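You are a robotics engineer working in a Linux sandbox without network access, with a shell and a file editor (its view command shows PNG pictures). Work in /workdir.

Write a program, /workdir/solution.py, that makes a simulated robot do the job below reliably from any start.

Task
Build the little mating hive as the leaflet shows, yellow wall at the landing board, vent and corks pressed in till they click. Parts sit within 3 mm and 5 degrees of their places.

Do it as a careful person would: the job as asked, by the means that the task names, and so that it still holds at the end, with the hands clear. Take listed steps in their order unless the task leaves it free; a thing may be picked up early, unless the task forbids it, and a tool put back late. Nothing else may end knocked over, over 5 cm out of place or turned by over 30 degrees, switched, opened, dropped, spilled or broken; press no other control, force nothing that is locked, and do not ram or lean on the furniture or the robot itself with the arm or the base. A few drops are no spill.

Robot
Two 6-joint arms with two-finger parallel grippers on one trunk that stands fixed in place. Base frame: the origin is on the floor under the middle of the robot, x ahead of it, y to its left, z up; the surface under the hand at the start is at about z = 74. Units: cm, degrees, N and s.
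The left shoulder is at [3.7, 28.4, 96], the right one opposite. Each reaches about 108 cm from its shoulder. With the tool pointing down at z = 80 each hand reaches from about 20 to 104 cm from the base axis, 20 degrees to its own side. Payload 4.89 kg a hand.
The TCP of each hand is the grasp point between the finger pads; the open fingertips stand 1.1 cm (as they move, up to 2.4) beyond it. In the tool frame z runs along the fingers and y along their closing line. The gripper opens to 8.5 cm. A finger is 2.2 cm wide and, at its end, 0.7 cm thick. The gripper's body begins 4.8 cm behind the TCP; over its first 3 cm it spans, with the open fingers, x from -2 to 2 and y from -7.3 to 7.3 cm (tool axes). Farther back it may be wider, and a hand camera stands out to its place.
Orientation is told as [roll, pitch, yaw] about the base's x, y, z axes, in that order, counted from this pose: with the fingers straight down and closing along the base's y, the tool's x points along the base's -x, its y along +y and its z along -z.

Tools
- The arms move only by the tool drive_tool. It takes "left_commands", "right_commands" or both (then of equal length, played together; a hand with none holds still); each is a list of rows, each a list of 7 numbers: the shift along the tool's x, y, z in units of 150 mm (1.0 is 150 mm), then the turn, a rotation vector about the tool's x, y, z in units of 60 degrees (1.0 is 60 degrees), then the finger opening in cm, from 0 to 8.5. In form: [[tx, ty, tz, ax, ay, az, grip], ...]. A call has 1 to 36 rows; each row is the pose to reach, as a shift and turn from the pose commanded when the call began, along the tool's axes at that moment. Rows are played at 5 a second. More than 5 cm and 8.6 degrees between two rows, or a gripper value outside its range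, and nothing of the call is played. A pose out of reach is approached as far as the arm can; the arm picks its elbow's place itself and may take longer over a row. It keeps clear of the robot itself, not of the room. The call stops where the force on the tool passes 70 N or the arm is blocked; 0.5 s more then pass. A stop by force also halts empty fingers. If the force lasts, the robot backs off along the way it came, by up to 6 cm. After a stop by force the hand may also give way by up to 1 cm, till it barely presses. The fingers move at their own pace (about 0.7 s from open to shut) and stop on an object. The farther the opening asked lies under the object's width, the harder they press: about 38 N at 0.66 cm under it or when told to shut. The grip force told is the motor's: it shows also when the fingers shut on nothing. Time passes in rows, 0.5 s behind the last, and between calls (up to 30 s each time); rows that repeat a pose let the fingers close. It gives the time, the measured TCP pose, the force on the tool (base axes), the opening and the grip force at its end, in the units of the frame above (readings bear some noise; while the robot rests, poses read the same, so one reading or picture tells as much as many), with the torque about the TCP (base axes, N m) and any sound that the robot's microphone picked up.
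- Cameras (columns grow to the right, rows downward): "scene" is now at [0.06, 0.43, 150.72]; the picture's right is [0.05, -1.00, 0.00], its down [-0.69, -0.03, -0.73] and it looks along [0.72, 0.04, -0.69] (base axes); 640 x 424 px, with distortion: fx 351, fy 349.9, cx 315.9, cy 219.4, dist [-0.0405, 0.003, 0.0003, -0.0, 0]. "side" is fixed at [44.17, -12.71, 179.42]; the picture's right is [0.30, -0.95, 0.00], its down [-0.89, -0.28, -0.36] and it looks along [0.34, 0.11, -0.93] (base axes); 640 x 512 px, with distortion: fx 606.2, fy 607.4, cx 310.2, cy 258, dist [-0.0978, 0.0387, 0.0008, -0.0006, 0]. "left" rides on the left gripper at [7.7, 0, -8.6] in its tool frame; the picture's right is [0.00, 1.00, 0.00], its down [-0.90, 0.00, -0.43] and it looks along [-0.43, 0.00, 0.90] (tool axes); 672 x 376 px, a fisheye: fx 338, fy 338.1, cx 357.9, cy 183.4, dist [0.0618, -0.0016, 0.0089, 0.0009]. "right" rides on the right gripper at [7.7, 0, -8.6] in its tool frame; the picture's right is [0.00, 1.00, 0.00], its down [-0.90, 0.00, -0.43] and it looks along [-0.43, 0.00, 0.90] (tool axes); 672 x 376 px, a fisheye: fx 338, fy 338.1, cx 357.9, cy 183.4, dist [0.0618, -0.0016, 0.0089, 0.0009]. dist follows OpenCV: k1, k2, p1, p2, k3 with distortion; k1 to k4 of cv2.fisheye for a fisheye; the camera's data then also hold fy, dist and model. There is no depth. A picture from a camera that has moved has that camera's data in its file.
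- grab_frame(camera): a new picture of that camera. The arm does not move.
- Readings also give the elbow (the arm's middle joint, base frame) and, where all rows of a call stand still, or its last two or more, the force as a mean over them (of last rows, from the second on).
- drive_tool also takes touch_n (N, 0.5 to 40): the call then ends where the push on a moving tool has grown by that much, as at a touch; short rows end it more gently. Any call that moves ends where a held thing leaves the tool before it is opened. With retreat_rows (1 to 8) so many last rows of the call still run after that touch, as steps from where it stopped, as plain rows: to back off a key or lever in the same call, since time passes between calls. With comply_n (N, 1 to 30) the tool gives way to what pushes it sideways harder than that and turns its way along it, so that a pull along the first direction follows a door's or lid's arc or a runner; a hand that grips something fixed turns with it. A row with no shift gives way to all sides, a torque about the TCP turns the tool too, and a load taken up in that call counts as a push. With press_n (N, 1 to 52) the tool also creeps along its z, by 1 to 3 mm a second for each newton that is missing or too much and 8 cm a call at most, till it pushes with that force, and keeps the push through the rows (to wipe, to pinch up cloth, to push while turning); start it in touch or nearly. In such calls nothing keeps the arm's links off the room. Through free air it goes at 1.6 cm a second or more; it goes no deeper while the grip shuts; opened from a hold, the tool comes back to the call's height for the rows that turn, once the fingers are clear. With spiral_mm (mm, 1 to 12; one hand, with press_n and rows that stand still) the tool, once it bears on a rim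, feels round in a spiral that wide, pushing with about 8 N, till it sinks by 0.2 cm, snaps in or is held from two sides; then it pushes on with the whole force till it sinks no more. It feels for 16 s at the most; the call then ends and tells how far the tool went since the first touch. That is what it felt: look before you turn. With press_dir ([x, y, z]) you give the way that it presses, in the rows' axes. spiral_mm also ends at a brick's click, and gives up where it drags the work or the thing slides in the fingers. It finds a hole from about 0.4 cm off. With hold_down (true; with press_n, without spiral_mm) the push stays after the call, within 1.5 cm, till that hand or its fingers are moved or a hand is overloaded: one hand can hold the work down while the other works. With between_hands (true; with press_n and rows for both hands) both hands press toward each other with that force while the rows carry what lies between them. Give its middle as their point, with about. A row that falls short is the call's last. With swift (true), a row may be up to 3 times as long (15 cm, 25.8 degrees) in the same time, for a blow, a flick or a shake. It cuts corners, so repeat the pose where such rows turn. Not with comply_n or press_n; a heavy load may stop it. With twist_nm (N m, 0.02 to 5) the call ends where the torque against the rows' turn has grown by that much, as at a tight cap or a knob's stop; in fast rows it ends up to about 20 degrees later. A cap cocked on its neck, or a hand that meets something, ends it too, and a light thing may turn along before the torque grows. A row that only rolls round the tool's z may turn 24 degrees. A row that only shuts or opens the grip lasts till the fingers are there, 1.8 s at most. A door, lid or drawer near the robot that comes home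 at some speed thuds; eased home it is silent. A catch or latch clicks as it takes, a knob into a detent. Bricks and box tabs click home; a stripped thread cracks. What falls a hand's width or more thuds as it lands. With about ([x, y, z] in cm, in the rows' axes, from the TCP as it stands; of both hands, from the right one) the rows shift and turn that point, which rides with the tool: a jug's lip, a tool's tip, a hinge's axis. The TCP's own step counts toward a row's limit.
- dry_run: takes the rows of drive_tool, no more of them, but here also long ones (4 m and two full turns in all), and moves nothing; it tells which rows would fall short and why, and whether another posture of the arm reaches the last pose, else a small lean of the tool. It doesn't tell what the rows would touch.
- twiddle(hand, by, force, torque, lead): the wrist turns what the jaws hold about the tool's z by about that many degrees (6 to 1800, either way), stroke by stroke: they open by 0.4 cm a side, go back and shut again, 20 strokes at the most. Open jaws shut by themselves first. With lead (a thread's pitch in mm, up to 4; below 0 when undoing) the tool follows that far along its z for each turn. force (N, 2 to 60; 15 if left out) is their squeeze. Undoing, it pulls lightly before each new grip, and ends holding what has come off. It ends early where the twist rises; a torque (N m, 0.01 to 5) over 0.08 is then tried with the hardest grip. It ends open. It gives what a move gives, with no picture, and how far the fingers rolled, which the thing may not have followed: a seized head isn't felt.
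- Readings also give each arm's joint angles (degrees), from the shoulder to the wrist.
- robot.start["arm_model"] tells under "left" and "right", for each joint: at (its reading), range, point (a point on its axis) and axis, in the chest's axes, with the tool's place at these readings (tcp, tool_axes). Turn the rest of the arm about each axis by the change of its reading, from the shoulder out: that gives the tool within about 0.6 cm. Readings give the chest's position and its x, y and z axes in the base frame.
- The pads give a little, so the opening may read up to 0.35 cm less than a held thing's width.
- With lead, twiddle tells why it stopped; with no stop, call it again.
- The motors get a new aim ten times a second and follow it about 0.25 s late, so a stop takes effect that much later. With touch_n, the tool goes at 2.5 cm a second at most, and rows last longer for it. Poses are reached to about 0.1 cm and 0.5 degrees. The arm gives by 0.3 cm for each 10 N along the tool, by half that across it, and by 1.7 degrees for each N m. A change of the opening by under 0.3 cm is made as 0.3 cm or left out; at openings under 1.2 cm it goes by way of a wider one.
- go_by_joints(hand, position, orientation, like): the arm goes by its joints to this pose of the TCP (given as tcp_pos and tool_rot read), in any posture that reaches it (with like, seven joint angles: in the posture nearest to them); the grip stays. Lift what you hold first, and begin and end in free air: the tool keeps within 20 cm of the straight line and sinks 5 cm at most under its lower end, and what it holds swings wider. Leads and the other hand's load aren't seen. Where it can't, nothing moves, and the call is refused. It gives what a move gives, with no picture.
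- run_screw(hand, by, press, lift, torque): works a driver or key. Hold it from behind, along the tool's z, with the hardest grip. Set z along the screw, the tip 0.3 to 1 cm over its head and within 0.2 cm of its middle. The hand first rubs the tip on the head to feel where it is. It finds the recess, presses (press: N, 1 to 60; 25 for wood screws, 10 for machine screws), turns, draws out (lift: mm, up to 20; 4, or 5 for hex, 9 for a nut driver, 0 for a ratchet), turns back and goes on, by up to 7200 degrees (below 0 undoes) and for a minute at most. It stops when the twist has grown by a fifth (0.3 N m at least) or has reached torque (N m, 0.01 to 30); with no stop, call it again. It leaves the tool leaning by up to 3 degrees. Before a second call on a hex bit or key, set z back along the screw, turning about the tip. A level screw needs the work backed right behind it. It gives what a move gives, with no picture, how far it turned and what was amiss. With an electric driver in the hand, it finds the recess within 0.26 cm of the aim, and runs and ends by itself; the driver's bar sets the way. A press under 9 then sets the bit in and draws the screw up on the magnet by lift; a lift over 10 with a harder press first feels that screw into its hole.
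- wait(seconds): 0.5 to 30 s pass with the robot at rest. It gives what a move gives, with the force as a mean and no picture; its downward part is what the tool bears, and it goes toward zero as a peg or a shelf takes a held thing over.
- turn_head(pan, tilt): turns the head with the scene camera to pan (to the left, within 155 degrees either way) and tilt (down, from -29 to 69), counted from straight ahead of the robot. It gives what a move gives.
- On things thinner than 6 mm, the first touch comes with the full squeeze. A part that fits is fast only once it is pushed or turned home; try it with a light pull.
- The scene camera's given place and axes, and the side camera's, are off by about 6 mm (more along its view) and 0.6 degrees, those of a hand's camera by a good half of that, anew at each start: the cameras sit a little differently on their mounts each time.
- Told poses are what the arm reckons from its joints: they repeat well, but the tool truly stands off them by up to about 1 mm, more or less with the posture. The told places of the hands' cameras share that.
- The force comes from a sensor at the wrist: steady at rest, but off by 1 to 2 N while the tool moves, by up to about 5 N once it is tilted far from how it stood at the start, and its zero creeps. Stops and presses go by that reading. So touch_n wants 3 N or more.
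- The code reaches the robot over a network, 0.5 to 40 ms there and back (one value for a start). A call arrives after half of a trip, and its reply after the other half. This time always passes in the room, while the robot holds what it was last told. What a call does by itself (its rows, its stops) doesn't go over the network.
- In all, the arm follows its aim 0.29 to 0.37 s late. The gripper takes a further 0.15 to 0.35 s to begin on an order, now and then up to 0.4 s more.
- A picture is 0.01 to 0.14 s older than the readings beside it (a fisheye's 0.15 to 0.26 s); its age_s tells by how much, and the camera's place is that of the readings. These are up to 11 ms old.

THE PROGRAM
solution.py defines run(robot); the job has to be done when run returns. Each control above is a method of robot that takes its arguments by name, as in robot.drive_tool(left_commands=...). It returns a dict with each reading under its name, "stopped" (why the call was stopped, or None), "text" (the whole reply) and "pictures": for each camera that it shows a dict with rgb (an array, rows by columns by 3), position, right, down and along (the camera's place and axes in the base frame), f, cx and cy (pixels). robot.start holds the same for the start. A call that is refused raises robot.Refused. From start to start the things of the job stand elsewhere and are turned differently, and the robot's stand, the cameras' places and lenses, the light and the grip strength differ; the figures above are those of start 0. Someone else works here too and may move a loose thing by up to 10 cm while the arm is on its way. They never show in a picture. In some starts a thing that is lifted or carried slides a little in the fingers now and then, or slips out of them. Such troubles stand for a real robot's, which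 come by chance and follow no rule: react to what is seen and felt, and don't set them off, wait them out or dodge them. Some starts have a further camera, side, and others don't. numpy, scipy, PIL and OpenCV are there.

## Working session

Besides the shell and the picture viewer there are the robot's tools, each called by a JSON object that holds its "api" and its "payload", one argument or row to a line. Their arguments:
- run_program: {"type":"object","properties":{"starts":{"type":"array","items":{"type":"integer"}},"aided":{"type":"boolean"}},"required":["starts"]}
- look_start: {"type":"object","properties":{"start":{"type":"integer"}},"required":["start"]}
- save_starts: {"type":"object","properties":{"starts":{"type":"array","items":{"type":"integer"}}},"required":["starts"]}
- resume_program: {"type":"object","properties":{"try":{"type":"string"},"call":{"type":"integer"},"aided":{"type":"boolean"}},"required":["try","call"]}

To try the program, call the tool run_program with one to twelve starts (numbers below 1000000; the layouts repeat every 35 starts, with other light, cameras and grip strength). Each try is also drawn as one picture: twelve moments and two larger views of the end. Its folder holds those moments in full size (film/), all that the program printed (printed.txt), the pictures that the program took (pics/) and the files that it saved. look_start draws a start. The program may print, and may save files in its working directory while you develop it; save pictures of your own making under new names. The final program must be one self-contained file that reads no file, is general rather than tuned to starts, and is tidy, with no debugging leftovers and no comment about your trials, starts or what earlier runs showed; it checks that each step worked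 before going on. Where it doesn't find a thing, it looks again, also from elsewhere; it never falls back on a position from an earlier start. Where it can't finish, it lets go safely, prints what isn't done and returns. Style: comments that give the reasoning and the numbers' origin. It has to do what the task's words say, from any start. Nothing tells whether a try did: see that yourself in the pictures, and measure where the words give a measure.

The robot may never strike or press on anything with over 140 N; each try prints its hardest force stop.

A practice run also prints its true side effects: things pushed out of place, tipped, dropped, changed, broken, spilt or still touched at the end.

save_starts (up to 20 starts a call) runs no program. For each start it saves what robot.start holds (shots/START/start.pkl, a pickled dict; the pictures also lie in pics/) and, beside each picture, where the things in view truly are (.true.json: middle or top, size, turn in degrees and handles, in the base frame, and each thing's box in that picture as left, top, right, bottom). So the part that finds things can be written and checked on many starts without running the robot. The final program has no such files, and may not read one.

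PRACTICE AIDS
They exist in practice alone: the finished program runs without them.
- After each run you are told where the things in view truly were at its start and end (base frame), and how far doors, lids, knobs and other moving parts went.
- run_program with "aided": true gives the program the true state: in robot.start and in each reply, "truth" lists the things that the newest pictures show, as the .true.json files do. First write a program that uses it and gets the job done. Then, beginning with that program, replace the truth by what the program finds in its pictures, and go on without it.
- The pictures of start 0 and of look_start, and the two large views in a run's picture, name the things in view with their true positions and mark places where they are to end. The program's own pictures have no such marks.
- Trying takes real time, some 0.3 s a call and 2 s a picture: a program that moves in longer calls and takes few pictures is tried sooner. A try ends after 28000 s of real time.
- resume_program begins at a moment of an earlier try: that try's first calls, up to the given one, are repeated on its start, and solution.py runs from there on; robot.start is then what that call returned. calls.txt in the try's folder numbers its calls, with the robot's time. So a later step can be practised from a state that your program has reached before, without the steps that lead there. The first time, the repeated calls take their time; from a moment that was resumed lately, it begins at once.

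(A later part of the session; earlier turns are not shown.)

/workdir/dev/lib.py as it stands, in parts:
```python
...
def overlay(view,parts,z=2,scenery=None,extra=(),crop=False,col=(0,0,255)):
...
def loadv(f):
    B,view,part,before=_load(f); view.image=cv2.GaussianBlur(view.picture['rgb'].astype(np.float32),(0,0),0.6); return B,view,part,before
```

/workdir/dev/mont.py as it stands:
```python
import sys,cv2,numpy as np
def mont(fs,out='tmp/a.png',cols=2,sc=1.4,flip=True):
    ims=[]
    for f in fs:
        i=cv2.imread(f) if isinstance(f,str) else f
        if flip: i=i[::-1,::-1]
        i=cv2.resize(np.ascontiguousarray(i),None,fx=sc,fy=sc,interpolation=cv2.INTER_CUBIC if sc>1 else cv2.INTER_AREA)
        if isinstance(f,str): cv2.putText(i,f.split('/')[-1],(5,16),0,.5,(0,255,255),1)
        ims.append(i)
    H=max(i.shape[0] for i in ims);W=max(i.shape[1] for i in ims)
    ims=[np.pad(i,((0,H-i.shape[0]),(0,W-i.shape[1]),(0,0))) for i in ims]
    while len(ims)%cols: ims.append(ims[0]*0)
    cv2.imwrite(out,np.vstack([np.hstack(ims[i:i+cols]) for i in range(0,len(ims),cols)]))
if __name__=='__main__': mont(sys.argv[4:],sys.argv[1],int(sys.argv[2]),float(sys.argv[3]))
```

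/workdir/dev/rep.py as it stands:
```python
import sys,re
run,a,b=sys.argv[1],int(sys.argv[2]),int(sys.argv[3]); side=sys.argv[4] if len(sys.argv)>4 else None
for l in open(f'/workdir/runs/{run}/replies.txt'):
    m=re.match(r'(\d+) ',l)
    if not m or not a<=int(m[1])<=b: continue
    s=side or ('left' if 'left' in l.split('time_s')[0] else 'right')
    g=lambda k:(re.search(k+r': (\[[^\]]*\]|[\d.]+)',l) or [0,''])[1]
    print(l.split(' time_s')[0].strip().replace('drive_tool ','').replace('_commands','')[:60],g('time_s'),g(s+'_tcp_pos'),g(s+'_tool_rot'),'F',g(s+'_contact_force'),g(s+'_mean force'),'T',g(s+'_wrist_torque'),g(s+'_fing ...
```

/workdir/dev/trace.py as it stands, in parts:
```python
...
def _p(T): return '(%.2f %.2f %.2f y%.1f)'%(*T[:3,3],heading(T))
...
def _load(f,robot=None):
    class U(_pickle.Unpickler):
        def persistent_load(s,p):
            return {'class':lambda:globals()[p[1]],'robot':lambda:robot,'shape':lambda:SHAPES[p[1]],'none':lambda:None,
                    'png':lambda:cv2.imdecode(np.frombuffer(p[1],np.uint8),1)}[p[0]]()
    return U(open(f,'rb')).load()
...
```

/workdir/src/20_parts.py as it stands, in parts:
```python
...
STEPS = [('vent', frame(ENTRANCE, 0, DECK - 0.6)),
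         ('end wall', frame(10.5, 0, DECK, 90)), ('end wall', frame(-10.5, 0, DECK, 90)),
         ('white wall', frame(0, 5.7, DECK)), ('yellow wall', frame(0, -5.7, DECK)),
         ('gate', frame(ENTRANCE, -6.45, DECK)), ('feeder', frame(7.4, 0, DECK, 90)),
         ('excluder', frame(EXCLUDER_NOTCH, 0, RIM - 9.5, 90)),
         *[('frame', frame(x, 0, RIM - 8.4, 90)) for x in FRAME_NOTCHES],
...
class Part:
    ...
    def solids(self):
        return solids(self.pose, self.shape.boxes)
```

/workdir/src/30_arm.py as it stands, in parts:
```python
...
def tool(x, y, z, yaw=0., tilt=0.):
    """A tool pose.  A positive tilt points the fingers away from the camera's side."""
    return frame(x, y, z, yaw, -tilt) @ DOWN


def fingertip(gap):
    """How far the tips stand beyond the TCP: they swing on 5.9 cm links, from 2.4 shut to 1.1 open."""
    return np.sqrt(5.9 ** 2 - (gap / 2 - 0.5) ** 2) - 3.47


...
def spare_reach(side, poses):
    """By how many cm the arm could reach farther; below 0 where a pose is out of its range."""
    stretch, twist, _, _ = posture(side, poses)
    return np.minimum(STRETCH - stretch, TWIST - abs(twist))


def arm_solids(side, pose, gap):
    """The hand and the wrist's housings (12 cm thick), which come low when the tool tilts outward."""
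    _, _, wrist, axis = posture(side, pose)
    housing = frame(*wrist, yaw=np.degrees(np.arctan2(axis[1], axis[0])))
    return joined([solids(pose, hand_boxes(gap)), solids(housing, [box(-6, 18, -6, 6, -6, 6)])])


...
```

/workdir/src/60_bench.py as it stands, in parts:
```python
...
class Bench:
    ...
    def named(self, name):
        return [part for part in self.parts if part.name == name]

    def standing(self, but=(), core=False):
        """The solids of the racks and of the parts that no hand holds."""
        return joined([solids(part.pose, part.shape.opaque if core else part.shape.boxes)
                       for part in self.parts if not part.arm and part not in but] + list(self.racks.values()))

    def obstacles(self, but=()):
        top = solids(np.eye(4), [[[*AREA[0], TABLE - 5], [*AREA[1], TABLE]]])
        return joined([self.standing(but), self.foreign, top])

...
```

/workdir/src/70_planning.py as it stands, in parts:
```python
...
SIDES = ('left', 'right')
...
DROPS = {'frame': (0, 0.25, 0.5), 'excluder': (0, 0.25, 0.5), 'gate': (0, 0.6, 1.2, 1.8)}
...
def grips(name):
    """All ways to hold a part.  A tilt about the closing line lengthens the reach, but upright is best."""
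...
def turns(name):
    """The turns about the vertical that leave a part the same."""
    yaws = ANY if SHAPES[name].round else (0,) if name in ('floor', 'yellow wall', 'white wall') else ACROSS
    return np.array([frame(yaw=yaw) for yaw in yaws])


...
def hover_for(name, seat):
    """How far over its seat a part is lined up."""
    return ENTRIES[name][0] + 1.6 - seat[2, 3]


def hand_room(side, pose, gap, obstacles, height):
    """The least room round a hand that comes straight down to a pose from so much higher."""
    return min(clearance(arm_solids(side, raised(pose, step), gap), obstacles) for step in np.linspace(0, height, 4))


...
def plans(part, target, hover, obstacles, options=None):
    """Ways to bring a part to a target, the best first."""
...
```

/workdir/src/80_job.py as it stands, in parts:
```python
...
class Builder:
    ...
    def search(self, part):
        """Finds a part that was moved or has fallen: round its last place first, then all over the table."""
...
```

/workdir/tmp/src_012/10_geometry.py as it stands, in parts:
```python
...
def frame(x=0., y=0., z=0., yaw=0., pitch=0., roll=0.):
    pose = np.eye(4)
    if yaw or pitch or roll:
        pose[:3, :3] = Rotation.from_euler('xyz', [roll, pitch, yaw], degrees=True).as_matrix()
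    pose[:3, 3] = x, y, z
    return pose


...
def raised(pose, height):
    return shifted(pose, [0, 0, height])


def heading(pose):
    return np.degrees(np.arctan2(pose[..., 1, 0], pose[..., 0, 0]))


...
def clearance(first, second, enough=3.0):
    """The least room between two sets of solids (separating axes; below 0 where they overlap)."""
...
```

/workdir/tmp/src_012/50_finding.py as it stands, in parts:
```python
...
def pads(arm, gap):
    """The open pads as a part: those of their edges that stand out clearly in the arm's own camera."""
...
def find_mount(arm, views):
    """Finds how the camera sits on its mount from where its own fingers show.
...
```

View /workdir/tmp/a.png

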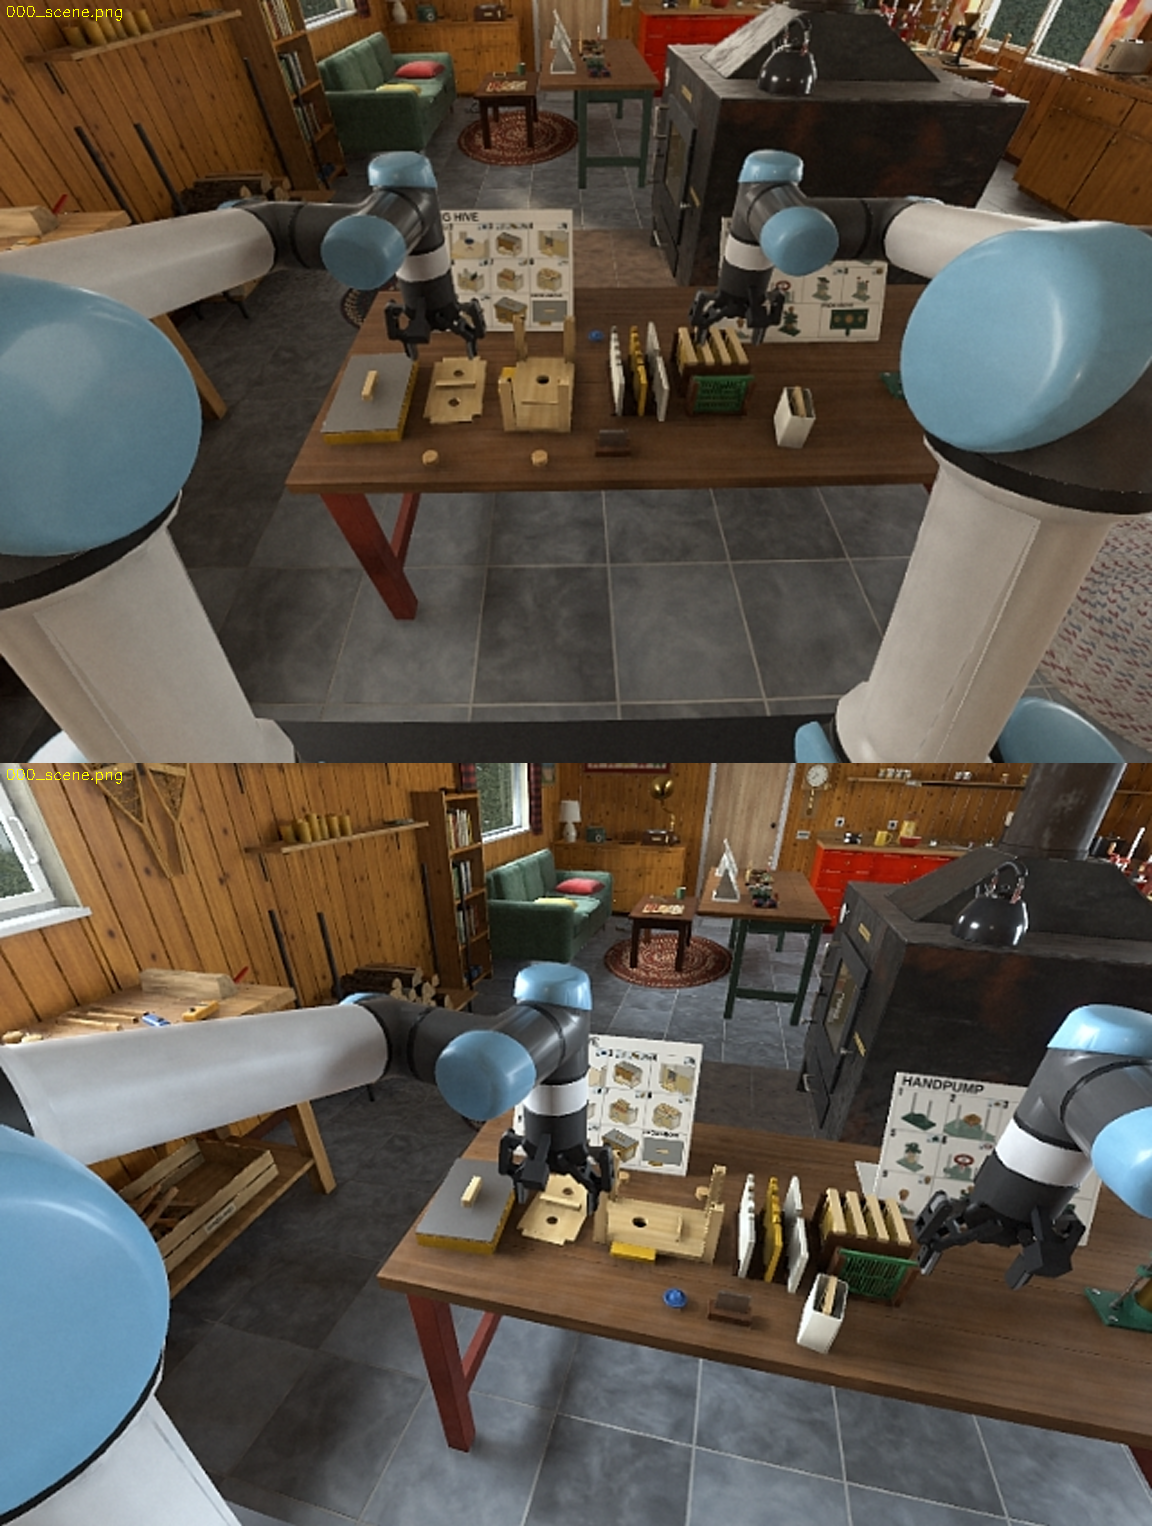

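```bash
cd /workdir; cat > tmp/q.py <<'E'
from lib import *
import lib
B=lib._load('runs/013_start8/ck056.pkl')
for p in B.bench.parts: print(p.name,lib._p(p.pose))
v=B.bench.named('vent')[0]
F=B.bench.foreign
print(np.c_[F[:,:3]-F[:,3:6],F[:,:3]+F[:,3:6]])
for side in SIDES:
  for tilt in (15,22,30,37,45,52,60):
    o=[]
    for yaw in range(-180,180,15):
        pose=v.pose@frame(yaw=-heading(v.pose))@tool(0,0,1+1.1*np.sin(np.radians(tilt)),yaw,tilt)@frame(z=-fingertip(1.6))
        for fl in (0,180):
            P=pose@frame(yaw=fl)
            r=min(spare_reach(side,P),spare_reach(side,raised(P,5)))
            if r>-1.5: o.append('%d/%d:r%.1f s%.1f f%.1f'%(yaw,fl,r,hand_room(side,P,3.8,B.bench.standing([v]),6),hand_room(side,P,3.8,F,6)))
    print(side,tilt,o)
E
./py tmp/q.py
```

```text
roof (80.88 42.84 74.00 y-177.0)
crown board (84.50 25.13 74.00 y-177.7)
feeder (69.59 -46.15 74.00 y-12.2)
yellow wall (84.24 -15.81 74.50 y180.0)
excluder (75.85 -32.25 74.70 y89.9)
frame (87.00 -30.44 75.80 y179.9)
frame (87.06 -26.87 75.80 y-0.1)
frame (87.01 -34.06 75.80 y-0.1)
frame (87.02 -37.68 75.80 y179.8)
white wall (84.24 -11.21 74.50 y-180.0)
end wall (77.83 -19.99 74.50 y-180.0)
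end wall (90.61 -19.99 74.50 y-179.9)
gate (65.26 -9.03 74.40 y90.0)
vent (103.14 -7.71 74.00 y0.0)
cork (62.56 -22.45 74.00 y0.1)
cork (63.03 26.96 74.00 y0.0)
floor (71.03 6.59 74.00 y-180.0)
[[100.5  -65.5   74.   102.   -64.3   99.64]
 [100.5  -64.    74.   103.2  -61.3   99.64]
 [100.5  -61.    74.   104.1  -58.3   99.64]
 [100.5  -58.    74.   105.3  -55.3   99.64]
 [100.5  -55.    74.   106.5  -52.3   99.64]
 [100.5  -52.    74.   106.8  -49.3   99.64]
 [100.5  -49.    74.   108.3  -46.3   99.64]
 [100.5  -46.    74.   109.8  -43.3   99.64]
 [100.5  -43.    74.   111.   -40.3   99.64]
 [100.8  -40.    74.   111.3  -38.2   99.64]
 [106.5   -1.9   74.   111.9   -1.3  102.  ]
 [106.5   -1.    74.   111.9    1.7  102.  ]
 [106.5    2.    74.   111.9    4.7  102.  ]
 [106.5    5.    74.   111.9    7.7  102.  ]
 [106.5    8.    74.   111.9   10.7  102.  ]
 [106.8   11.    74.   111.9   13.7  102.  ]
 [106.8   14.    74.   109.5   16.7  102.  ]
 [106.8   17.    74.   111.6   19.7  102.  ]
 [106.8   20.    74.   111.9   22.7  102.  ]
 [106.8   23.    74.   111.9   25.7  102.  ]
 [107.1   26.    74.   111.9   28.7  102.  ]
 [107.1   29.    74.   111.9   31.7  102.  ]
 [107.1   32.    74.   111.9   34.7  102.  ]
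 [107.1   35.    74.   111.9   37.7  102.  ]
 [107.1   38.    74.   111.9   40.1  102.  ]]
left 15 []
left 22 []
left 30 []
left 37 []
left 45 []
left 52 []
left 60 []
right 15 []
right 22 []
right 30 ['0/0:r-1.0 s-1.5 f3.0', '0/180:r-1.0 s-0.1 f1.3', '15/0:r-0.2 s-3.6 f3.0', '30/0:r-0.3 s-3.6 f3.0', '30/180:r-0.3 s-0.9 f2.5', '45/0:r-1.3 s-3.5 f3.0', '45/180:r-1.3 s-0.1 f3.0']
right 37 ['-15/0:r-1.1 s-1.3 f3.0', '-15/180:r-1.1 s-1.3 f2.0', '0/0:r0.8 s-1.5 f3.0', '0/180:r-0.2 s-0.7 f1.7', '15/0:r1.7 s-5.2 f3.0', '30/0:r1.6 s-4.7 f3.0', '30/180:r1.6 s-1.1 f3.0', '45/0:r0.6 s-3.8 f3.0', '45/180:r0.6 s-1.3 f3.0', '60/0:r-1.4 s-2.9 f3.0', '60/180:r-1.4 s-0.7 f3.0']
right 45 ['-15/0:r0.1 s-1.9 f3.0', '-15/180:r0.1 s-1.9 f2.6', '0/0:r2.2 s-2.4 f3.0', '0/180:r-1.2 s-2.4 f3.0', '15/0:r3.3 s-5.3 f3.0', '30/0:r3.3 s-5.1 f3.0', '30/180:r3.3 s-2.4 f3.0', '45/0:r2.1 s-3.8 f3.0', '45/180:r2.1 s-1.7 f3.0', '60/0:r-0.1 s-3.6 f3.0', '60/180:r-0.1 s-0.7 f3.0']
right 52 ['-15/0:r0.5 s-5.1 f3.0', '-15/180:r0.5 s-5.1 f3.0', '0/0:r2.9 s-5.6 f3.0', '15/0:r4.1 s-5.7 f3.0', '30/0:r4.1 s-5.5 f3.0', '30/180:r2.0 s-5.5 f3.0', '45/0:r2.8 s-4.9 f3.0', '45/180:r2.8 s-4.9 f3.0', '60/0:r0.5 s-3.9 f3.0', '60/180:r0.5 s-3.6 f3.0']
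right 60 ['-15/0:r0.3 s-8.1 f3.0', '-15/180:r0.3 s-8.1 f3.0', '0/0:r3.0 s-8.6 f3.0', '15/0:r4.4 s-9.5 f3.0', '30/0:r4.3 s-7.2 f3.0', '30/180:r-0.2 s-7.2 f3.0', '45/0:r2.9 s-6.7 f3.0', '45/180:r2.9 s-6.7 f3.0', '60/0:r0.4 s-6.7 f3.0', '60/180:r0.4 s-6.7 f3.0']
```

```bash
cd /workdir; cat > tmp/q.py <<'E'
from lib import *
import lib
for f in ('runs/013_start2/ck217.pkl','runs/013_start3/ck483.pkl'):
    B=lib._load(f)
    for p in B.bench.parts:
        if p.name not in('frame',): print(p.name,lib._p(p.pose),end='; ')
    v=B.bench.named('gate')[0]; ob=B.bench.obstacles([v]); seat=dict(STEPS)['gate']
    print()
    for side in SIDES:
        for g in grips('gate'):
            P=v.pose@g.pose
            print(side,'take reach %.1f room %.2f'%(spare_reach(side,P),hand_room(side,P,g.opening,ob,6)),end=' | ')
            for t in turns('gate'):
                Q=B.hive.pose@frame(y=-.7)@seat@t@g.pose
                print('reach %.1f'%spare_reach(side,Q),[round(hand_room(side,raised(Q,d),g.release,ob,5),2) for d in DROPS['gate']],end=' | ')
            print()
    print([(p.side,p.drop) for p in plans(v,B.hive.pose@frame(y=-.7)@seat,hover_for('gate',seat),ob)])
E
./py tmp/q.py; grep -h SITE runs/013_*/log.txt | cut -c1-70
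```

```text
roof (84.14 43.30 74.00 y-176.7); crown board (86.81 25.60 74.00 y-178.8); feeder (62.46 -24.18 74.00 y89.7); excluder (75.82 -32.26 74.70 y-90.1); gate (65.26 -9.07 74.40 y90.0); cork (62.54 43.45 74.00 y-0.1); cork (64.63 32.76 74.00 y0.0); floor (66.16 11.12 74.00 y-90.2); 
left take reach 5.0 room 1.53 | reach 38.6 [np.float64(-2.18), np.float64(-2.18), np.float64(-2.18), np.float64(-2.18)] | reach 0.5 [np.float64(-2.02), np.float64(-2.02), np.float64(-2.02), np.float64(-2.0)] | 
left take reach 18.7 room -1.17 | reach 0.5 [np.float64(-2.02), np.float64(-2.02), np.float64(-2.02), np.float64(-2.0)] | reach 38.6 [np.float64(-2.18), np.float64(-2.18), np.float64(-2.18), np.float64(-2.18)] | 
right take reach 3.5 room 1.53 | reach 18.6 [np.float64(-2.18), np.float64(-2.18), np.float64(-2.18), np.float64(-2.18)] | reach 6.3 [np.float64(-2.02), np.float64(-2.02), np.float64(-2.02), np.float64(-2.0)] | 
right take reach 30.3 room -1.17 | reach 6.3 [np.float64(-2.02), np.float64(-2.02), np.float64(-2.02), np.float64(-2.0)] | reach 18.6 [np.float64(-2.18), np.float64(-2.18), np.float64(-2.18), np.float64(-2.18)] | 
[]
roof (83.15 46.23 74.00 y4.5); floor (71.25 2.53 74.00 y178.9); crown board (85.82 26.70 74.00 y-1.6); feeder (85.52 -48.76 74.00 y54.3); excluder (75.80 -32.24 74.70 y89.9); gate (65.23 -9.03 74.40 y90.1); cork (67.64 29.32 74.00 y0.0); cork (62.51 34.71 74.00 y0.0); 
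left take reach 5.1 room -1.65 | reach 17.6 [np.float64(0.24), np.float64(0.82), np.float64(0.88), np.float64(0.88)] | reach 10.4 [np.float64(-2.02), np.float64(-2.02), np.float64(-2.02), np.float64(-2.0)] | 
left take reach 18.7 room -2.10 | reach 10.4 [np.float64(-2.02), np.float64(-2.02), np.float64(-2.02), np.float64(-2.0)] | reach 17.6 [np.float64(0.24), np.float64(0.82), np.float64(0.88), np.float64(0.88)] | 
right take reach 3.5 room -1.65 | reach -1.4 [np.float64(0.24), np.float64(0.82), np.float64(0.88), np.float64(0.88)] | reach 9.6 [np.float64(-2.02), np.float64(-2.02), np.float64(-2.02), np.float64(-2.0)] | 
right take reach 30.3 room -2.10 | reach 9.6 [np.float64(-2.02), np.float64(-2.02), np.float64(-2.02), np.float64(-2.0)] | reach -1.4 [np.float64(0.24), np.float64(0.82), np.float64(0.88), np.float64(0.88)] | 
[]
 18 SITE (71.00 6.50 74.00 y180.0) ['vent', 'cork'] [array([ 0.23, -0.
 55 SITE (71.00 6.50 74.00 y180.0) [] [array([ 0.23, -0.12,  0.23, -0.
 18 SITE (71.00 6.50 74.00 y180.0) ['cork'] [array([ 0.18,  0.26,  0.1
 18 SITE (75.00 6.50 74.00 y180.0) ['feeder', 'cork', 'cork'] [array([
 18 SITE (71.00 6.50 74.00 y180.0) ['cork'] [array([ 0.19, -0.08, -0.0
 18 SITE (66.00 11.00 74.00 y-90.0) ['feeder', 'cork'] [array([-0.06, 
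 56 SITE (66.00 11.00 74.00 y-90.0) [] [array([-0.06,  0.15, -0.29, -0
 18 SITE (66.00 11.00 74.00 y-90.0) ['vent'] [array([ 0.06,  0.15, -0.
 35 SITE (71.00 6.50 74.00 y180.0) [] [array([ 0.06,  0.15, -0.05, -0.
 18 SITE (71.00 20.00 74.00 y0.0) ['feeder', 'cork'] [array([-0.39,  0
 35 SITE (71.00 20.00 74.00 y0.0) ['cork', 'feeder'] [array([-0.39,  0
 18 SITE (71.00 6.50 74.00 y180.0) ['vent', 'cork'] [array([-0.22,  0.
 18 SITE (66.00 -26.50 74.00 y-90.0) ['vent'] [array([-0.18,  0.16,  0
 18 SITE (66.00 -28.00 74.00 y-90.0) ['feeder'] [array([ 0.01, -0.18, 
 18 SITE (71.00 6.50 74.00 y180.0) ['cork'] [array([ 0.15, -0.06,  0.3
 42 SITE (71.00 6.50 74.00 y180.0) [] [array([ 0.15, -0.06,  0.38, -0.
 18 SITE (71.00 -25.00 74.00 y-90.0) ['feeder'] [array([ 0.17, -0.04, 
```

```bash
cd /workdir; cat > tmp/q.py <<'E'
from lib import *
import lib
B=lib._load('runs/013_start2/ck217.pkl')
F=B.bench.foreign
print(np.c_[F[:,:3]-F[:,3:6],F[:,:3]+F[:,3:6]][F[:,0]<98])
seat=dict(STEPS)['gate']
for g in grips('gate'):
  for t in turns('gate'):
    Q=B.hive.pose@frame(y=-.7)@seat@t@g.pose
    print(Q[:3,3],[round(clearance(arm_solids('left',Q,g.release),o),2) for o in (B.hive.solids(),F,B.bench.standing([B.hive]))])
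E
./py tmp/q.py; grep -n "sight.*yellow\|sight.*floor" runs/013_start2/log.txt | tail -4 | cut -c1-200
```

```text
[[ 56.7  -25.3   74.    57.9  -25.3   90.18]
 [ 56.7  -25.    74.    57.9  -22.3   90.18]
 [ 56.7  -22.    74.    57.9  -19.3   90.18]
 [ 56.7  -19.    74.    57.9  -16.3   90.18]
 [ 56.4  -16.    74.    57.9  -13.3   90.18]
 [ 56.4  -13.    74.    57.9  -10.3   90.18]
 [ 56.4  -10.    74.    57.9   -7.3   90.18]
 [ 56.1   -7.    74.    57.9   -4.3   90.18]
 [ 56.1   -4.    74.    57.9   -1.3   90.18]
 [ 56.1   -1.    74.    57.9    1.7   90.18]
 [ 56.1    2.    74.    57.9    4.7   90.18]
 [ 56.1    5.    74.    57.9    7.7   90.18]
 [ 56.1    8.    74.    57.9    9.8   90.18]
 [ 56.1   19.1   74.    57.9   19.7   84.44]
 [ 56.1   20.    74.    57.9   22.7   84.44]
 [ 56.1   23.    74.    57.9   25.7   84.44]
 [ 56.4   26.    74.    57.9   28.7   84.44]
 [ 56.4   29.    74.    57.9   31.7   84.44]
 [ 56.7   32.    74.    57.9   33.8   84.44]]
[57.5  14.55 81.25] [np.float64(0.24), np.float64(-2.18), 3.0]
[60.53 14.54 81.25] [np.float64(-2.02), np.float64(1.03), 3.0]
[60.53 14.54 81.25] [np.float64(-2.02), np.float64(1.03), 3.0]
[57.5  14.55 81.25] [np.float64(0.24), np.float64(-2.18), 3.0]
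93:235   sight#235 floor  sup 0.70 hits 2090 [ 0.16 -0.1  -0.05 -0.08 -0.16 -0.06] TRUE-est [-0.11 -0.07  0.05] yaw 0.2 tilt 0 (est 0.2) z [74.0, 87.8]
100:253   sight#253 floor  sup 0.72 hits 2142 [-0.02 -0.01 -0.03 -0.1  -0.12  0.07] TRUE-est [-0.1  -0.07  0.03] yaw 0.1 tilt 0 (est 0.2) z [74.0, 87.8]
107:271   sight#271 floor  sup 0.71 hits 2105 [ 0.02  0.02 -0.05 -0.03 -0.11  0.01] TRUE-est [-0.12 -0.07  0.05] yaw 0.1 tilt 0 (est 0.1) z [74.0, 87.8]
114:289   sight#289 floor  sup 0.71 hits 2118 [ 0.01 -0.   -0.02 -0.06 -0.12 -0.04] TRUE-est [-0.12 -0.07  0.02] yaw 0.2 tilt 0 (est 0.1) z [74.0, 87.8]
```

```bash
cd /workdir; awk '$1>=186 && $1<=212' runs/013_start11/log.txt | cut -c1-200; ./py dev/rep.py 013_start11 188 200 left; grep -E '^192 ' runs/013_start11/replies.txt | cut -c1-700; grep -h "sight.* gate  " runs/013_*/log.txt | cut -c1-170
```

```text
186   sight#186 floor  sup 0.58 hits 227 [-0.1  -0.01 -0.04 -0.13 -0.21 -0.17] TRUE-est [0.03 0.04 0.03] yaw 0.3 tilt 0 (est 0.2) z [74.0, 87.8]
186   sight#186 yellow wall  sup 0.50 hits 95 [-0.03  0.07 -0.   -0.03 -0.    0.26] TRUE-est [-0.02 -0.01  0.  ] yaw 0.0 tilt 0 (est 0.0) z [75.6, 85.2]
186    off seat 0.2
186 STEP 5 gate t=670
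187 PLAN gate (64.95 -8.82 74.40 y-89.4) left grip [-0.   -1.51  5.65] tilt -17 drop 0 cost 1.2
189   sight#189 gate  sup 0.54 hits 64 [-0.02  0.01 -0.    0.   -0.    0.15] TRUE-est [0.2  0.24 0.  ] yaw -0.7 tilt 0 (est 0.0) z [74.4, 80.0]
192    STOP stopped in row 1 (left hand): the held thing left the tool; the commanded pose is now the measured one
195   sight#195 gate  sup 0.56 hits 66 [ 0.02  0.44  0.01 -0.01  0.01 -0.38] TRUE-est [ 0.19  0.   -0.01] yaw -0.3 tilt 7 (est 0.0) z [74.4, 80.0]
201   sight#201 gate held sup 0.35 hits 52 [ 0.01 -0.13 -0.07 -0.09  0.04 -0.05] TRUE-est [0.02 0.17 0.05] yaw -0.7 tilt 6 (est 0.4) z [81.2, 86.8]
201    slipped 0.54 [-0.07 -0.57 -0.12 -1.05  0.07  0.07] turned 0.67 [-0.08 -0.7  -0.03 -6.15  0.16  0.02]
201   sight#201 floor  sup 0.61 hits 317 [-0.11 -0.5  -0.04 -0.08 -0.12 -0.18] TRUE-est [0.13 0.55 0.04] yaw 0.5 tilt 0 (est 0.1) z [74.0, 87.8]
210    bears 3.5 [  0.78  -0.35   8.79  12.76 -26.12  -8.  ] 0.92 0.0 [0. 0.]
188 {'left': 26} 408.5 [63.38, -8.98, 85.24] [-0.1, -17.2, 0.5] F [-0.6, -0.1, -0.3] [-0.5, -0.04, -0.38] T [0.02, -0.1, 0.01] 7.04 0.1 , tilt: [3.7, 42.2]
189 grab_frame {'camera': 'left'} taken    F   T    
190 {'left': 2} 409.9 [63.5, -8.74, 85.06] [-0.2, -16.8, 0.9] F [-0.6, -0.1, -0.1]  T [0.0, -0.1, 0.02] 7.04 0.1 , tilt: [3.7, 42.2]
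191 {'left': 12, 'touch_n': 4} 413.0 [63.5, -8.78, 80.04] [-0.2, -16.8, 0.9] F [-0.8, -0.1, -0.1]  T [0.0, -0.11, 0.02] 7.04 0.0 , tilt: [3.7, 42.2]
192 {'left': 1} 414.6 [63.35, -9.6, 81.05] [-1.7, -17.6, 0.5] F [-0.8, 0.9, 0.0] [-0.84, -4.02, 2.31] T [-0.1, -0.1, -0.02] 0.2 2.5 stopped in row 1 (left hand): the held thing left the tool; the commanded pose is now the measured one
193 {'left': 1} 416.3 [63.47, -9.36, 80.74] [-1.5, -17.3, 0.6] F [-0.7, 0.3, -0.4] [-0.68, 0.04, -0.54] T [-0.04, -0.11, -0.03] 7.08 0.0 , tilt: [3.7, 42.2]
194 {'left': 5} 418.0 [63.48, -9.38, 84.76] [-1.5, -17.3, 0.6] F [-0.5, -0.1, -1.2] [-0.7, 0.04, -0.68] T [0.01, -0.12, -0.02] 7.08 0.2 , tilt: [3.7, 42.2]
195 grab_frame {'camera': 'left'} taken    F   T    
196 {'left': 2} 419.3 [63.89, -8.84, 85.05] [0.1, -17.2, 0.1] F [-0.7, -0.1, -0.3]  T [0.01, -0.11, 0.0] 7.08 0.1 , tilt: [3.7, 42.2]
197 {'left': 12, 'touch_n': 4} 422.4 [63.87, -8.84, 80.06] [0.1, -17.2, 0.1] F [-1.0, 0.0, 0.1]  T [-0.01, -0.14, 0.01] 7.08 0.0 , tilt: [3.7, 42.2]
198 {'left': 1} 424.6 [63.86, -8.86, 80.07] [0.1, -17.2, 0.3] F [-0.9, 0.3, 0.2] [-0.86, -0.07, 0.12] T [-0.03, -0.11, -0.01] 5.36 43.2 , tilt: [3.7, 42.2]
199 {'left': 4} 426.1 [63.85, -8.86, 83.04] [0.1, -17.2, 0.3] F [-0.9, 0.0, -1.3] [-0.84, 0.07, -1.08] T [0.0, -0.16, -0.01] 5.36 42.8 , tilt: [3.7, 42.2]
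200 {'left': 21} 431.0 [74.01, 14.84, 86.88] [0.0, -16.7, -89.2] F [-0.9, -0.6, -0.5] [-0.4, -0.25, -1.03] T [0.07, -0.14, 0.05] 5.36 42.8 , tilt: [3.7, 42.2]
192 drive_tool {'left_commands': 1} time_s: 414.6 | left_tcp_pos: [63.35, -9.6, 81.05] | left_tool_rot: [-1.7, -17.6, 0.5] | left_contact_force: [-0.8, 0.9, 0.0] | left_mean force: [-0.84, -4.02, 2.31] | left_wrist_torque: [-0.1, -0.1, -0.02] | left_finger_gap: 0.2 | left_grasp_force: 2.5 | left_joint angles: [34.7, 45.0, 0.0, 84.0, 144.6, 98.6, 33.7] | left_elbow: [30.29, 24.29, 126.11] | right_tcp_pos: [37.92, -54.05, 107.89] | right_tool_rot: [-0.1, -0.1, -0.1] | right_contact_force: [-0.1, -0.2, -1.0] | right_mean force: [-0.21, 0.45, -0.53] | right_wrist_torque: [-0.01, -0.01, 0.01] | right_finger_gap: 2.6 | right_grasp_force: 0.0 | right_joint angles: [-43.6, -24.7, 0.0, 118.3, 93.8, 9
219   sight#219 gate  sup 0.56 hits 68 [-0.11 -0.06 -0.06  0.01 -0.01  0.2 ] TRUE-est [0.19 0.14 0.06] yaw -0.2 tilt 0 (est 0.0) z [74.4, 80.0]
243   sight#243 gate  sup 0.69 hits 37 [-0.11  0.07 -0.   -0.03  0.   -0.2 ] TRUE-est [ 0.16 -0.18  0.  ] yaw 0.3 tilt 0 (est 0.0) z [75.6, 81.2]
197   sight#197 gate  sup 0.62 hits 75 [-0.24  0.07 -0.    0.   -0.    0.3 ] TRUE-est [ 0.28 -0.04  0.  ] yaw -0.6 tilt 0 (est 0.0) z [74.4, 80.0]
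221   sight#221 gate  sup 0.69 hits 37 [ 0.01  0.1   0.02 -0.07 -0.01 -0.03] TRUE-est [ 0.19 -0.27 -0.02] yaw 0.2 tilt 0 (est 0.1) z [75.6, 81.2]
189   sight#189 gate  sup 0.54 hits 64 [-0.02  0.01 -0.    0.   -0.    0.15] TRUE-est [0.2  0.24 0.  ] yaw -0.7 tilt 0 (est 0.0) z [74.4, 80.0]
195   sight#195 gate  sup 0.56 hits 66 [ 0.02  0.44  0.01 -0.01  0.01 -0.38] TRUE-est [ 0.19  0.   -0.01] yaw -0.3 tilt 7 (est 0.0) z [74.4, 80.0]
225   sight#225 gate  sup 0.70 hits 37 [-0.1   0.02 -0.01 -0.   -0.03  0.21] TRUE-est [0.04 0.51 0.01] yaw 0.3 tilt 0 (est 0.0) z [75.6, 81.2]
200   sight#200 gate  sup 0.57 hits 68 [-0.01  0.03 -0.05 -0.01  0.01  0.06] TRUE-est [0.01 0.03 0.05] yaw 0.1 tilt 0 (est 0.0) z [74.4, 80.0]
224   sight#224 gate  sup 0.76 hits 40 [-0.05 -0.02  0.    0.02  0.   -0.07] TRUE-est [-0.01  0.05 -0.  ] yaw 0.6 tilt 0 (est 0.0) z [75.6, 81.2]
174   sight#174 gate  sup 0.56 hits 68 [ 0.03  0.01 -0.   -0.01  0.   -0.24] TRUE-est [0.04 0.03 0.  ] yaw 0.3 tilt 0 (est 0.0) z [74.4, 80.0]
198   sight#198 gate  sup 0.59 hits 31 [ 0.04 -0.12  0.01  0.06  0.02  0.21] TRUE-est [ 0.02  0.04 -0.01] yaw 0.2 tilt 0 (est 0.1) z [75.6, 81.2]
181   sight#181 gate  sup 0.62 hits 76 [-0.03  0.05 -0.02  0.01 -0.   -0.3 ] TRUE-est [ 0.04 -0.08  0.02] yaw 0.2 tilt 0 (est 0.0) z [74.4, 80.0]
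205   sight#205 gate  sup 0.76 hits 40 [-0.06  0.06  0.02 -0.06  0.01 -0.05] TRUE-est [ 0.07 -0.14 -0.02] yaw 0.0 tilt 0 (est 0.1) z [75.6, 81.2]
```

```bash
cd /workdir; cat > dev/errs.py <<'E'
import sys,glob,re,numpy as np
thr=float(sys.argv[2]) if len(sys.argv)>2 else .25
st={}
for d in sorted(glob.glob('/workdir/runs/%s_*'%sys.argv[1])):
    step=''
    for l in open(d+'/log.txt'):
        if 'PLAN' in l: step=l.split('PLAN')[1].split('(')[0]+l.split(')')[1].split()[0]
        m=re.search(r'sight#(\d+) (.*?) (held)? sup ([\d.]+) hits (\d+) \[(.*?)\] TRUE-est \[(.*?)\]',l)
        if m:
            e=np.array(m[7].split(),float); mv=np.array(m[6].split(),float)
            if np.abs(e).max()<3:
                st.setdefault((m[2],m[3]),[]).append(e)
                if np.abs(e).max()>thr: print(d[-9:],step,m[1],m[2],m[3] or '',m[4],m[5],mv[:3],e)
for k,v in st.items(): v=np.array(v); print(k,len(v),'mean',v.mean(0).round(2),'sd',v.std(0).round(2))
E
./py dev/errs.py 013 .3
```

```text
3_start11  floor left 40 floor held 0.75 465 [-0.14 -0.35 -0.14] [0.13 0.46 0.01]
3_start11  floor left 45 floor  0.76 654 [ 0.03 -0.04  0.06] [ 0.11  0.56 -0.06]
3_start11  vent left 47 vent  0.48 55 [0.14 0.23 0.01] [ 0.22 -0.4  -0.01]
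3_start11  vent left 53 floor  0.72 235 [0.23 0.15 0.06] [-0.13  0.42 -0.06]
3_start11  vent left 60 floor  0.70 245 [ 0.02 -0.17  0.07] [-0.26  0.39 -0.07]
3_start11  end wall right 69 end wall held 0.51 23 [-0.01 -0.01 -0.01] [-0.12  0.04 -0.55]
3_start11  end wall right 69 floor  0.65 479 [-0.19  0.82 -0.08] [-0.09 -0.39  0.09]
3_start11  end wall right 91 end wall  0.58 40 [0.11 0.03 0.01] [-0.35  0.03 -0.01]
3_start11  end wall right 99 floor  0.72 448 [-0.03  0.15  0.01] [-0.05 -0.36 -0.  ]
3_start11  end wall right 117 floor  0.65 373 [-0.   -0.04  0.01] [-0.05 -0.33 -0.01]
3_start11  end wall right 117 end wall  0.57 38 [0.16 0.03 0.01] [-0.33  0.1  -0.01]
3_start11  gate left 201 floor  0.61 317 [-0.11 -0.5  -0.04] [0.13 0.55 0.04]
3_start11  gate left 225 floor  0.53 297 [ 0.03  0.02 -0.06] [0.11 0.54 0.06]
3_start11  gate left 225 gate  0.70 37 [-0.1   0.02 -0.01] [0.04 0.51 0.01]
3_start11  crown board left 448 crown board  0.87 284 [-0.45 -0.46  0.05] [ 0.12  0.55 -0.05]
3_start11  crown board left 454 crown board held 0.24 73 [-0.06 -0.15 -0.04] [ 0.07  0.53 -0.7 ]
3_start11  crown board left 454 floor  0.60 157 [-0.14 -0.65 -0.02] [0.03 0.46 0.02]
3_start11  crown board left 471 floor  0.66 258 [ 0.02 -0.01 -0.06] [0.02 0.48 0.06]
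3_start11  crown board left 471 crown board  0.72 268 [-0.05  0.03  0.01] [ 0.09  0.55 -0.01]
3_start11  cork left 473 cork  0.58 48 [0.08 0.28 0.01] [ 0.17 -0.35 -0.01]
3_start11  cork left 479 floor  0.73 299 [0.36 0.19 0.1 ] [-0.31  0.29 -0.1 ]
3_start11  cork left 485 floor  0.66 261 [-0.03 -0.05  0.11] [-0.29  0.35 -0.1 ]
13_start3  end wall right 74 end wall held 0.61 31 [-0.02  0.08 -0.01] [-0.03 -0.05 -0.33]
13_start7  crown board left 379 crown board  0.73 301 [-0.03  0.21  0.06] [ 0.02 -0.31 -0.06]
13_start9  white wall right 128 white wall held 0.59 47 [ 0.02 -0.12 -0.02] [-0.18  0.05 -0.31]
('vent', None) 25 mean [-0.03  0.02 -0.04] sd [0.07 0.11 0.03]
('vent', 'held') 13 mean [-0.04  0.   -0.05] sd [0.1  0.06 0.06]
('floor', None) 249 mean [ 0.02 -0.02  0.04] sd [0.08 0.14 0.05]
('floor', 'held') 12 mean [0.07 0.04 0.01] sd [0.08 0.17 0.05]
('roof', None) 25 mean [ 0.05 -0.02 -0.06] sd [0.06 0.17 0.04]
('crown board', None) 29 mean [ 0.08 -0.02 -0.02] sd [0.07 0.19 0.03]
('feeder', None) 40 mean [-0.02  0.03 -0.01] sd [0.12 0.09 0.04]
('cork', None) 35 mean [-0.05  0.05  0.03] sd [0.06 0.09 0.02]
('end wall', None) 36 mean [-0.03 -0.01  0.01] sd [0.13 0.05 0.07]
('end wall', 'held') 26 mean [ 0.07 -0.03 -0.01] sd [0.17 0.04 0.15]
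('white wall', None) 16 mean [-0.    0.01 -0.01] sd [0.06 0.08 0.01]
('white wall', 'held') 8 mean [-0.05 -0.01 -0.09] sd [0.06 0.08 0.09]
('yellow wall', None) 16 mean [ 0.01 -0.02 -0.01] sd [0.06 0.07 0.01]
('yellow wall', 'held') 8 mean [-0.01 -0.   -0.05] sd [0.08 0.06 0.05]
('gate', None) 13 mean [0.11 0.03 0.01] sd [0.09 0.19 0.02]
('gate', 'held') 6 mean [ 0.05 -0.03  0.  ] sd [0.06 0.1  0.04]
('feeder', 'held') 11 mean [-0.05 -0.01 -0.04] sd [0.14 0.08 0.08]
('excluder', None) 13 mean [-0.04 -0.03 -0.04] sd [0.14 0.04 0.09]
('excluder', 'held') 6 mean [-0.1  -0.04  0.06] sd [0.06 0.05 0.1 ]
('frame', None) 49 mean [ 0.02 -0.   -0.04] sd [0.1  0.04 0.03]
('frame', 'held') 24 mean [ 0.01 -0.01 -0.06] sd [0.1  0.04 0.06]
('crown board', 'held') 6 mean [ 0.05  0.03 -0.14] sd [0.07 0.23 0.26]
('cork', 'held') 10 mean [ 0.02 -0.01 -0.02] sd [0.09 0.09 0.05]
('roof', 'held') 4 mean [ 0.11 -0.01 -0.1 ] sd [0.1  0.08 0.02]
```

```bash
cd /workdir; grep -h SITE runs/013_start11/log.txt; cat > tmp/q.py <<'E'
from lib import *
ims=[]
for f in ('runs/013_start11/v189_gate.pkl','runs/013_start11/v047_vent.pkl','runs/013_start0/v219_gate.pkl'):
    B,v,p,b=loadv(f); print(v.arm.side,v.arm.mount,v.gap)
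    im=overlay(v,[p,pads(v.arm,v.gap)],z=3,scenery=B.bench.scenery); ims.append(im[450:1050,450:1750])
mont(ims,'tmp/a.png',1,1,False)
E
./py tmp/q.py
```

```text
 18 SITE (71.00 6.50 74.00 y180.0) ['cork'] [array([ 0.19, -0.08, -0.03, -0.08, -0.15, -0.11]), array([-0.28,  0.73, -0.03,  0.14,  0.23,  0.17])]
left [ 0.19 -0.08 -0.03 -0.08 -0.15 -0.11] 7.04
left [ 0.19 -0.08 -0.03 -0.08 -0.15 -0.11] 3.8
left [ 0.23 -0.12  0.23 -0.17 -0.13  0.11] 7.01
```

View /workdir/tmp/a.png

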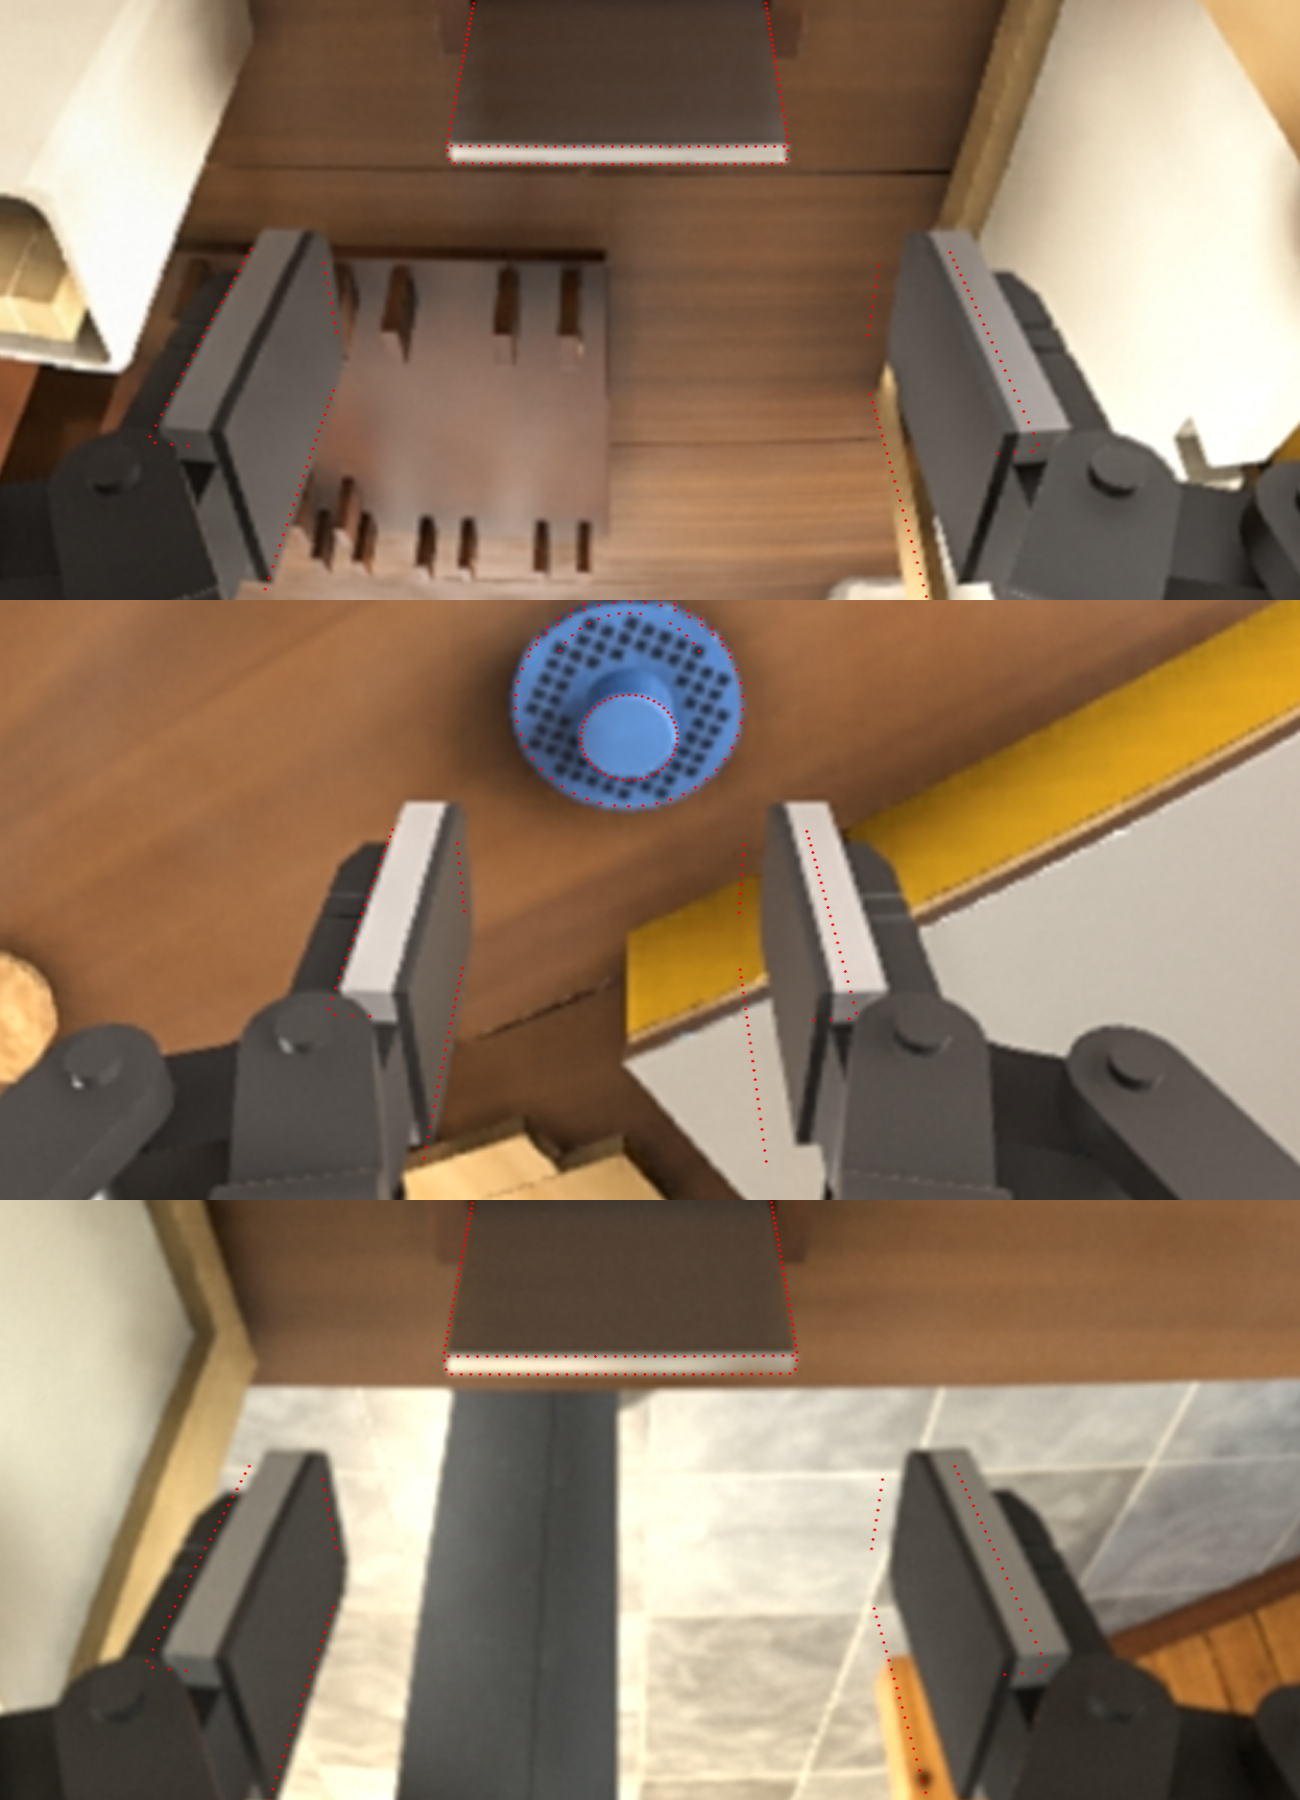

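```bash
cd /workdir; ls runs/013_start11/*.pkl | tr '\n' ' ' | sed 's/runs.013_start11.//g' | cut -c1-1500; cat > tmp/q.py <<'E'
from lib import *
import lib
ims=[]
for f in (sorted(glob.glob('runs/013_start11/v5*_roof.pkl'))[0],sorted(glob.glob('runs/013_start0/v1*_roof.pkl'))[0]):
    B,v,p,b=loadv(f); print(v.arm.side,v.arm.mount,v.gap)
    im=overlay(v,[pads(v.arm,v.gap)],z=3,scenery=B.bench.scenery); ims.append(im[600:1100,450:1750])
    m=v.arm.mount.copy(); find_mount(v.arm,[v]); print(v.arm.mount)
    im=overlay(v,[pads(v.arm,v.gap)],z=3,scenery=B.bench.scenery); ims.append(im[600:1100,450:1750])
mont(ims,'tmp/a.png',1,1,False)
E
./py tmp/q.py
```

```text
ck045.pkl ck060.pkl ck091.pkl ck117.pkl ck156.pkl ck186.pkl ck225.pkl ck264.pkl ck319.pkl ck347.pkl ck375.pkl ck417.pkl ck445.pkl ck471.pkl ck485.pkl v020_cork.pkl v026_cork.pkl v031_cork.pkl v034_floor.pkl v040_floor.pkl v045_floor.pkl v047_vent.pkl v053_floor.pkl v053_vent.pkl v060_floor.pkl v063_end_wall.pkl v069_end_wall.pkl v069_floor.pkl v091_end_wall.pkl v091_floor.pkl v093_end_wall.pkl v099_end_wall.pkl v099_floor.pkl v117_end_wall.pkl v117_floor.pkl v119_white_wall.pkl v125_floor.pkl v125_white_wall.pkl v156_floor.pkl v156_white_wall.pkl v158_yellow_wall.pkl v164_floor.pkl v164_yellow_wall.pkl v186_floor.pkl v186_yellow_wall.pkl v189_gate.pkl v195_gate.pkl v201_floor.pkl v201_gate.pkl v225_floor.pkl v225_gate.pkl v228_feeder.pkl v234_feeder.pkl v234_floor.pkl v264_feeder.pkl v264_floor.pkl v266_excluder.pkl v280_excluder.pkl v286_excluder.pkl v286_floor.pkl v319_excluder.pkl v319_floor.pkl v321_frame.pkl v327_floor.pkl v327_frame.pkl v347_floor.pkl v347_frame.pkl v349_frame.pkl v355_floor.pkl v355_frame.pkl v375_floor.pkl v375_frame.pkl v377_frame.pkl v391_frame.pkl v397_floor.pkl v397_frame.pkl v417_floor.pkl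 v417_frame.pkl v419_frame.pkl v425_floor.pkl v425_frame.pkl v445_floor.pkl v445_frame.pkl v448_crown_board.pkl v454_crown_board.pkl v454_floor.pkl v471_crown_board.pkl v471_floor.pkl v473_cork.pkl v479_cork.pkl v479_floor.pkl v485_floor.pkl v488_cork.pkl v494_cork.pkl v494_floor.pkl views278.pkl views389.pkl Traceback (most recent call last):
  File "/workdir/tmp/q.py", line 4, in <module>
    for f in (sorted(glob.glob('runs/013_start11/v5*_roof.pkl'))[0],sorted(glob.glob('runs/013_start0/v1*_roof.pkl'))[0]):
              ~~~~~~~~~~~~~~~~~~~~~~~~~~~~~~~~~~~~~~~~~~~~~~~~~~^^^
IndexError: list index out of range
```

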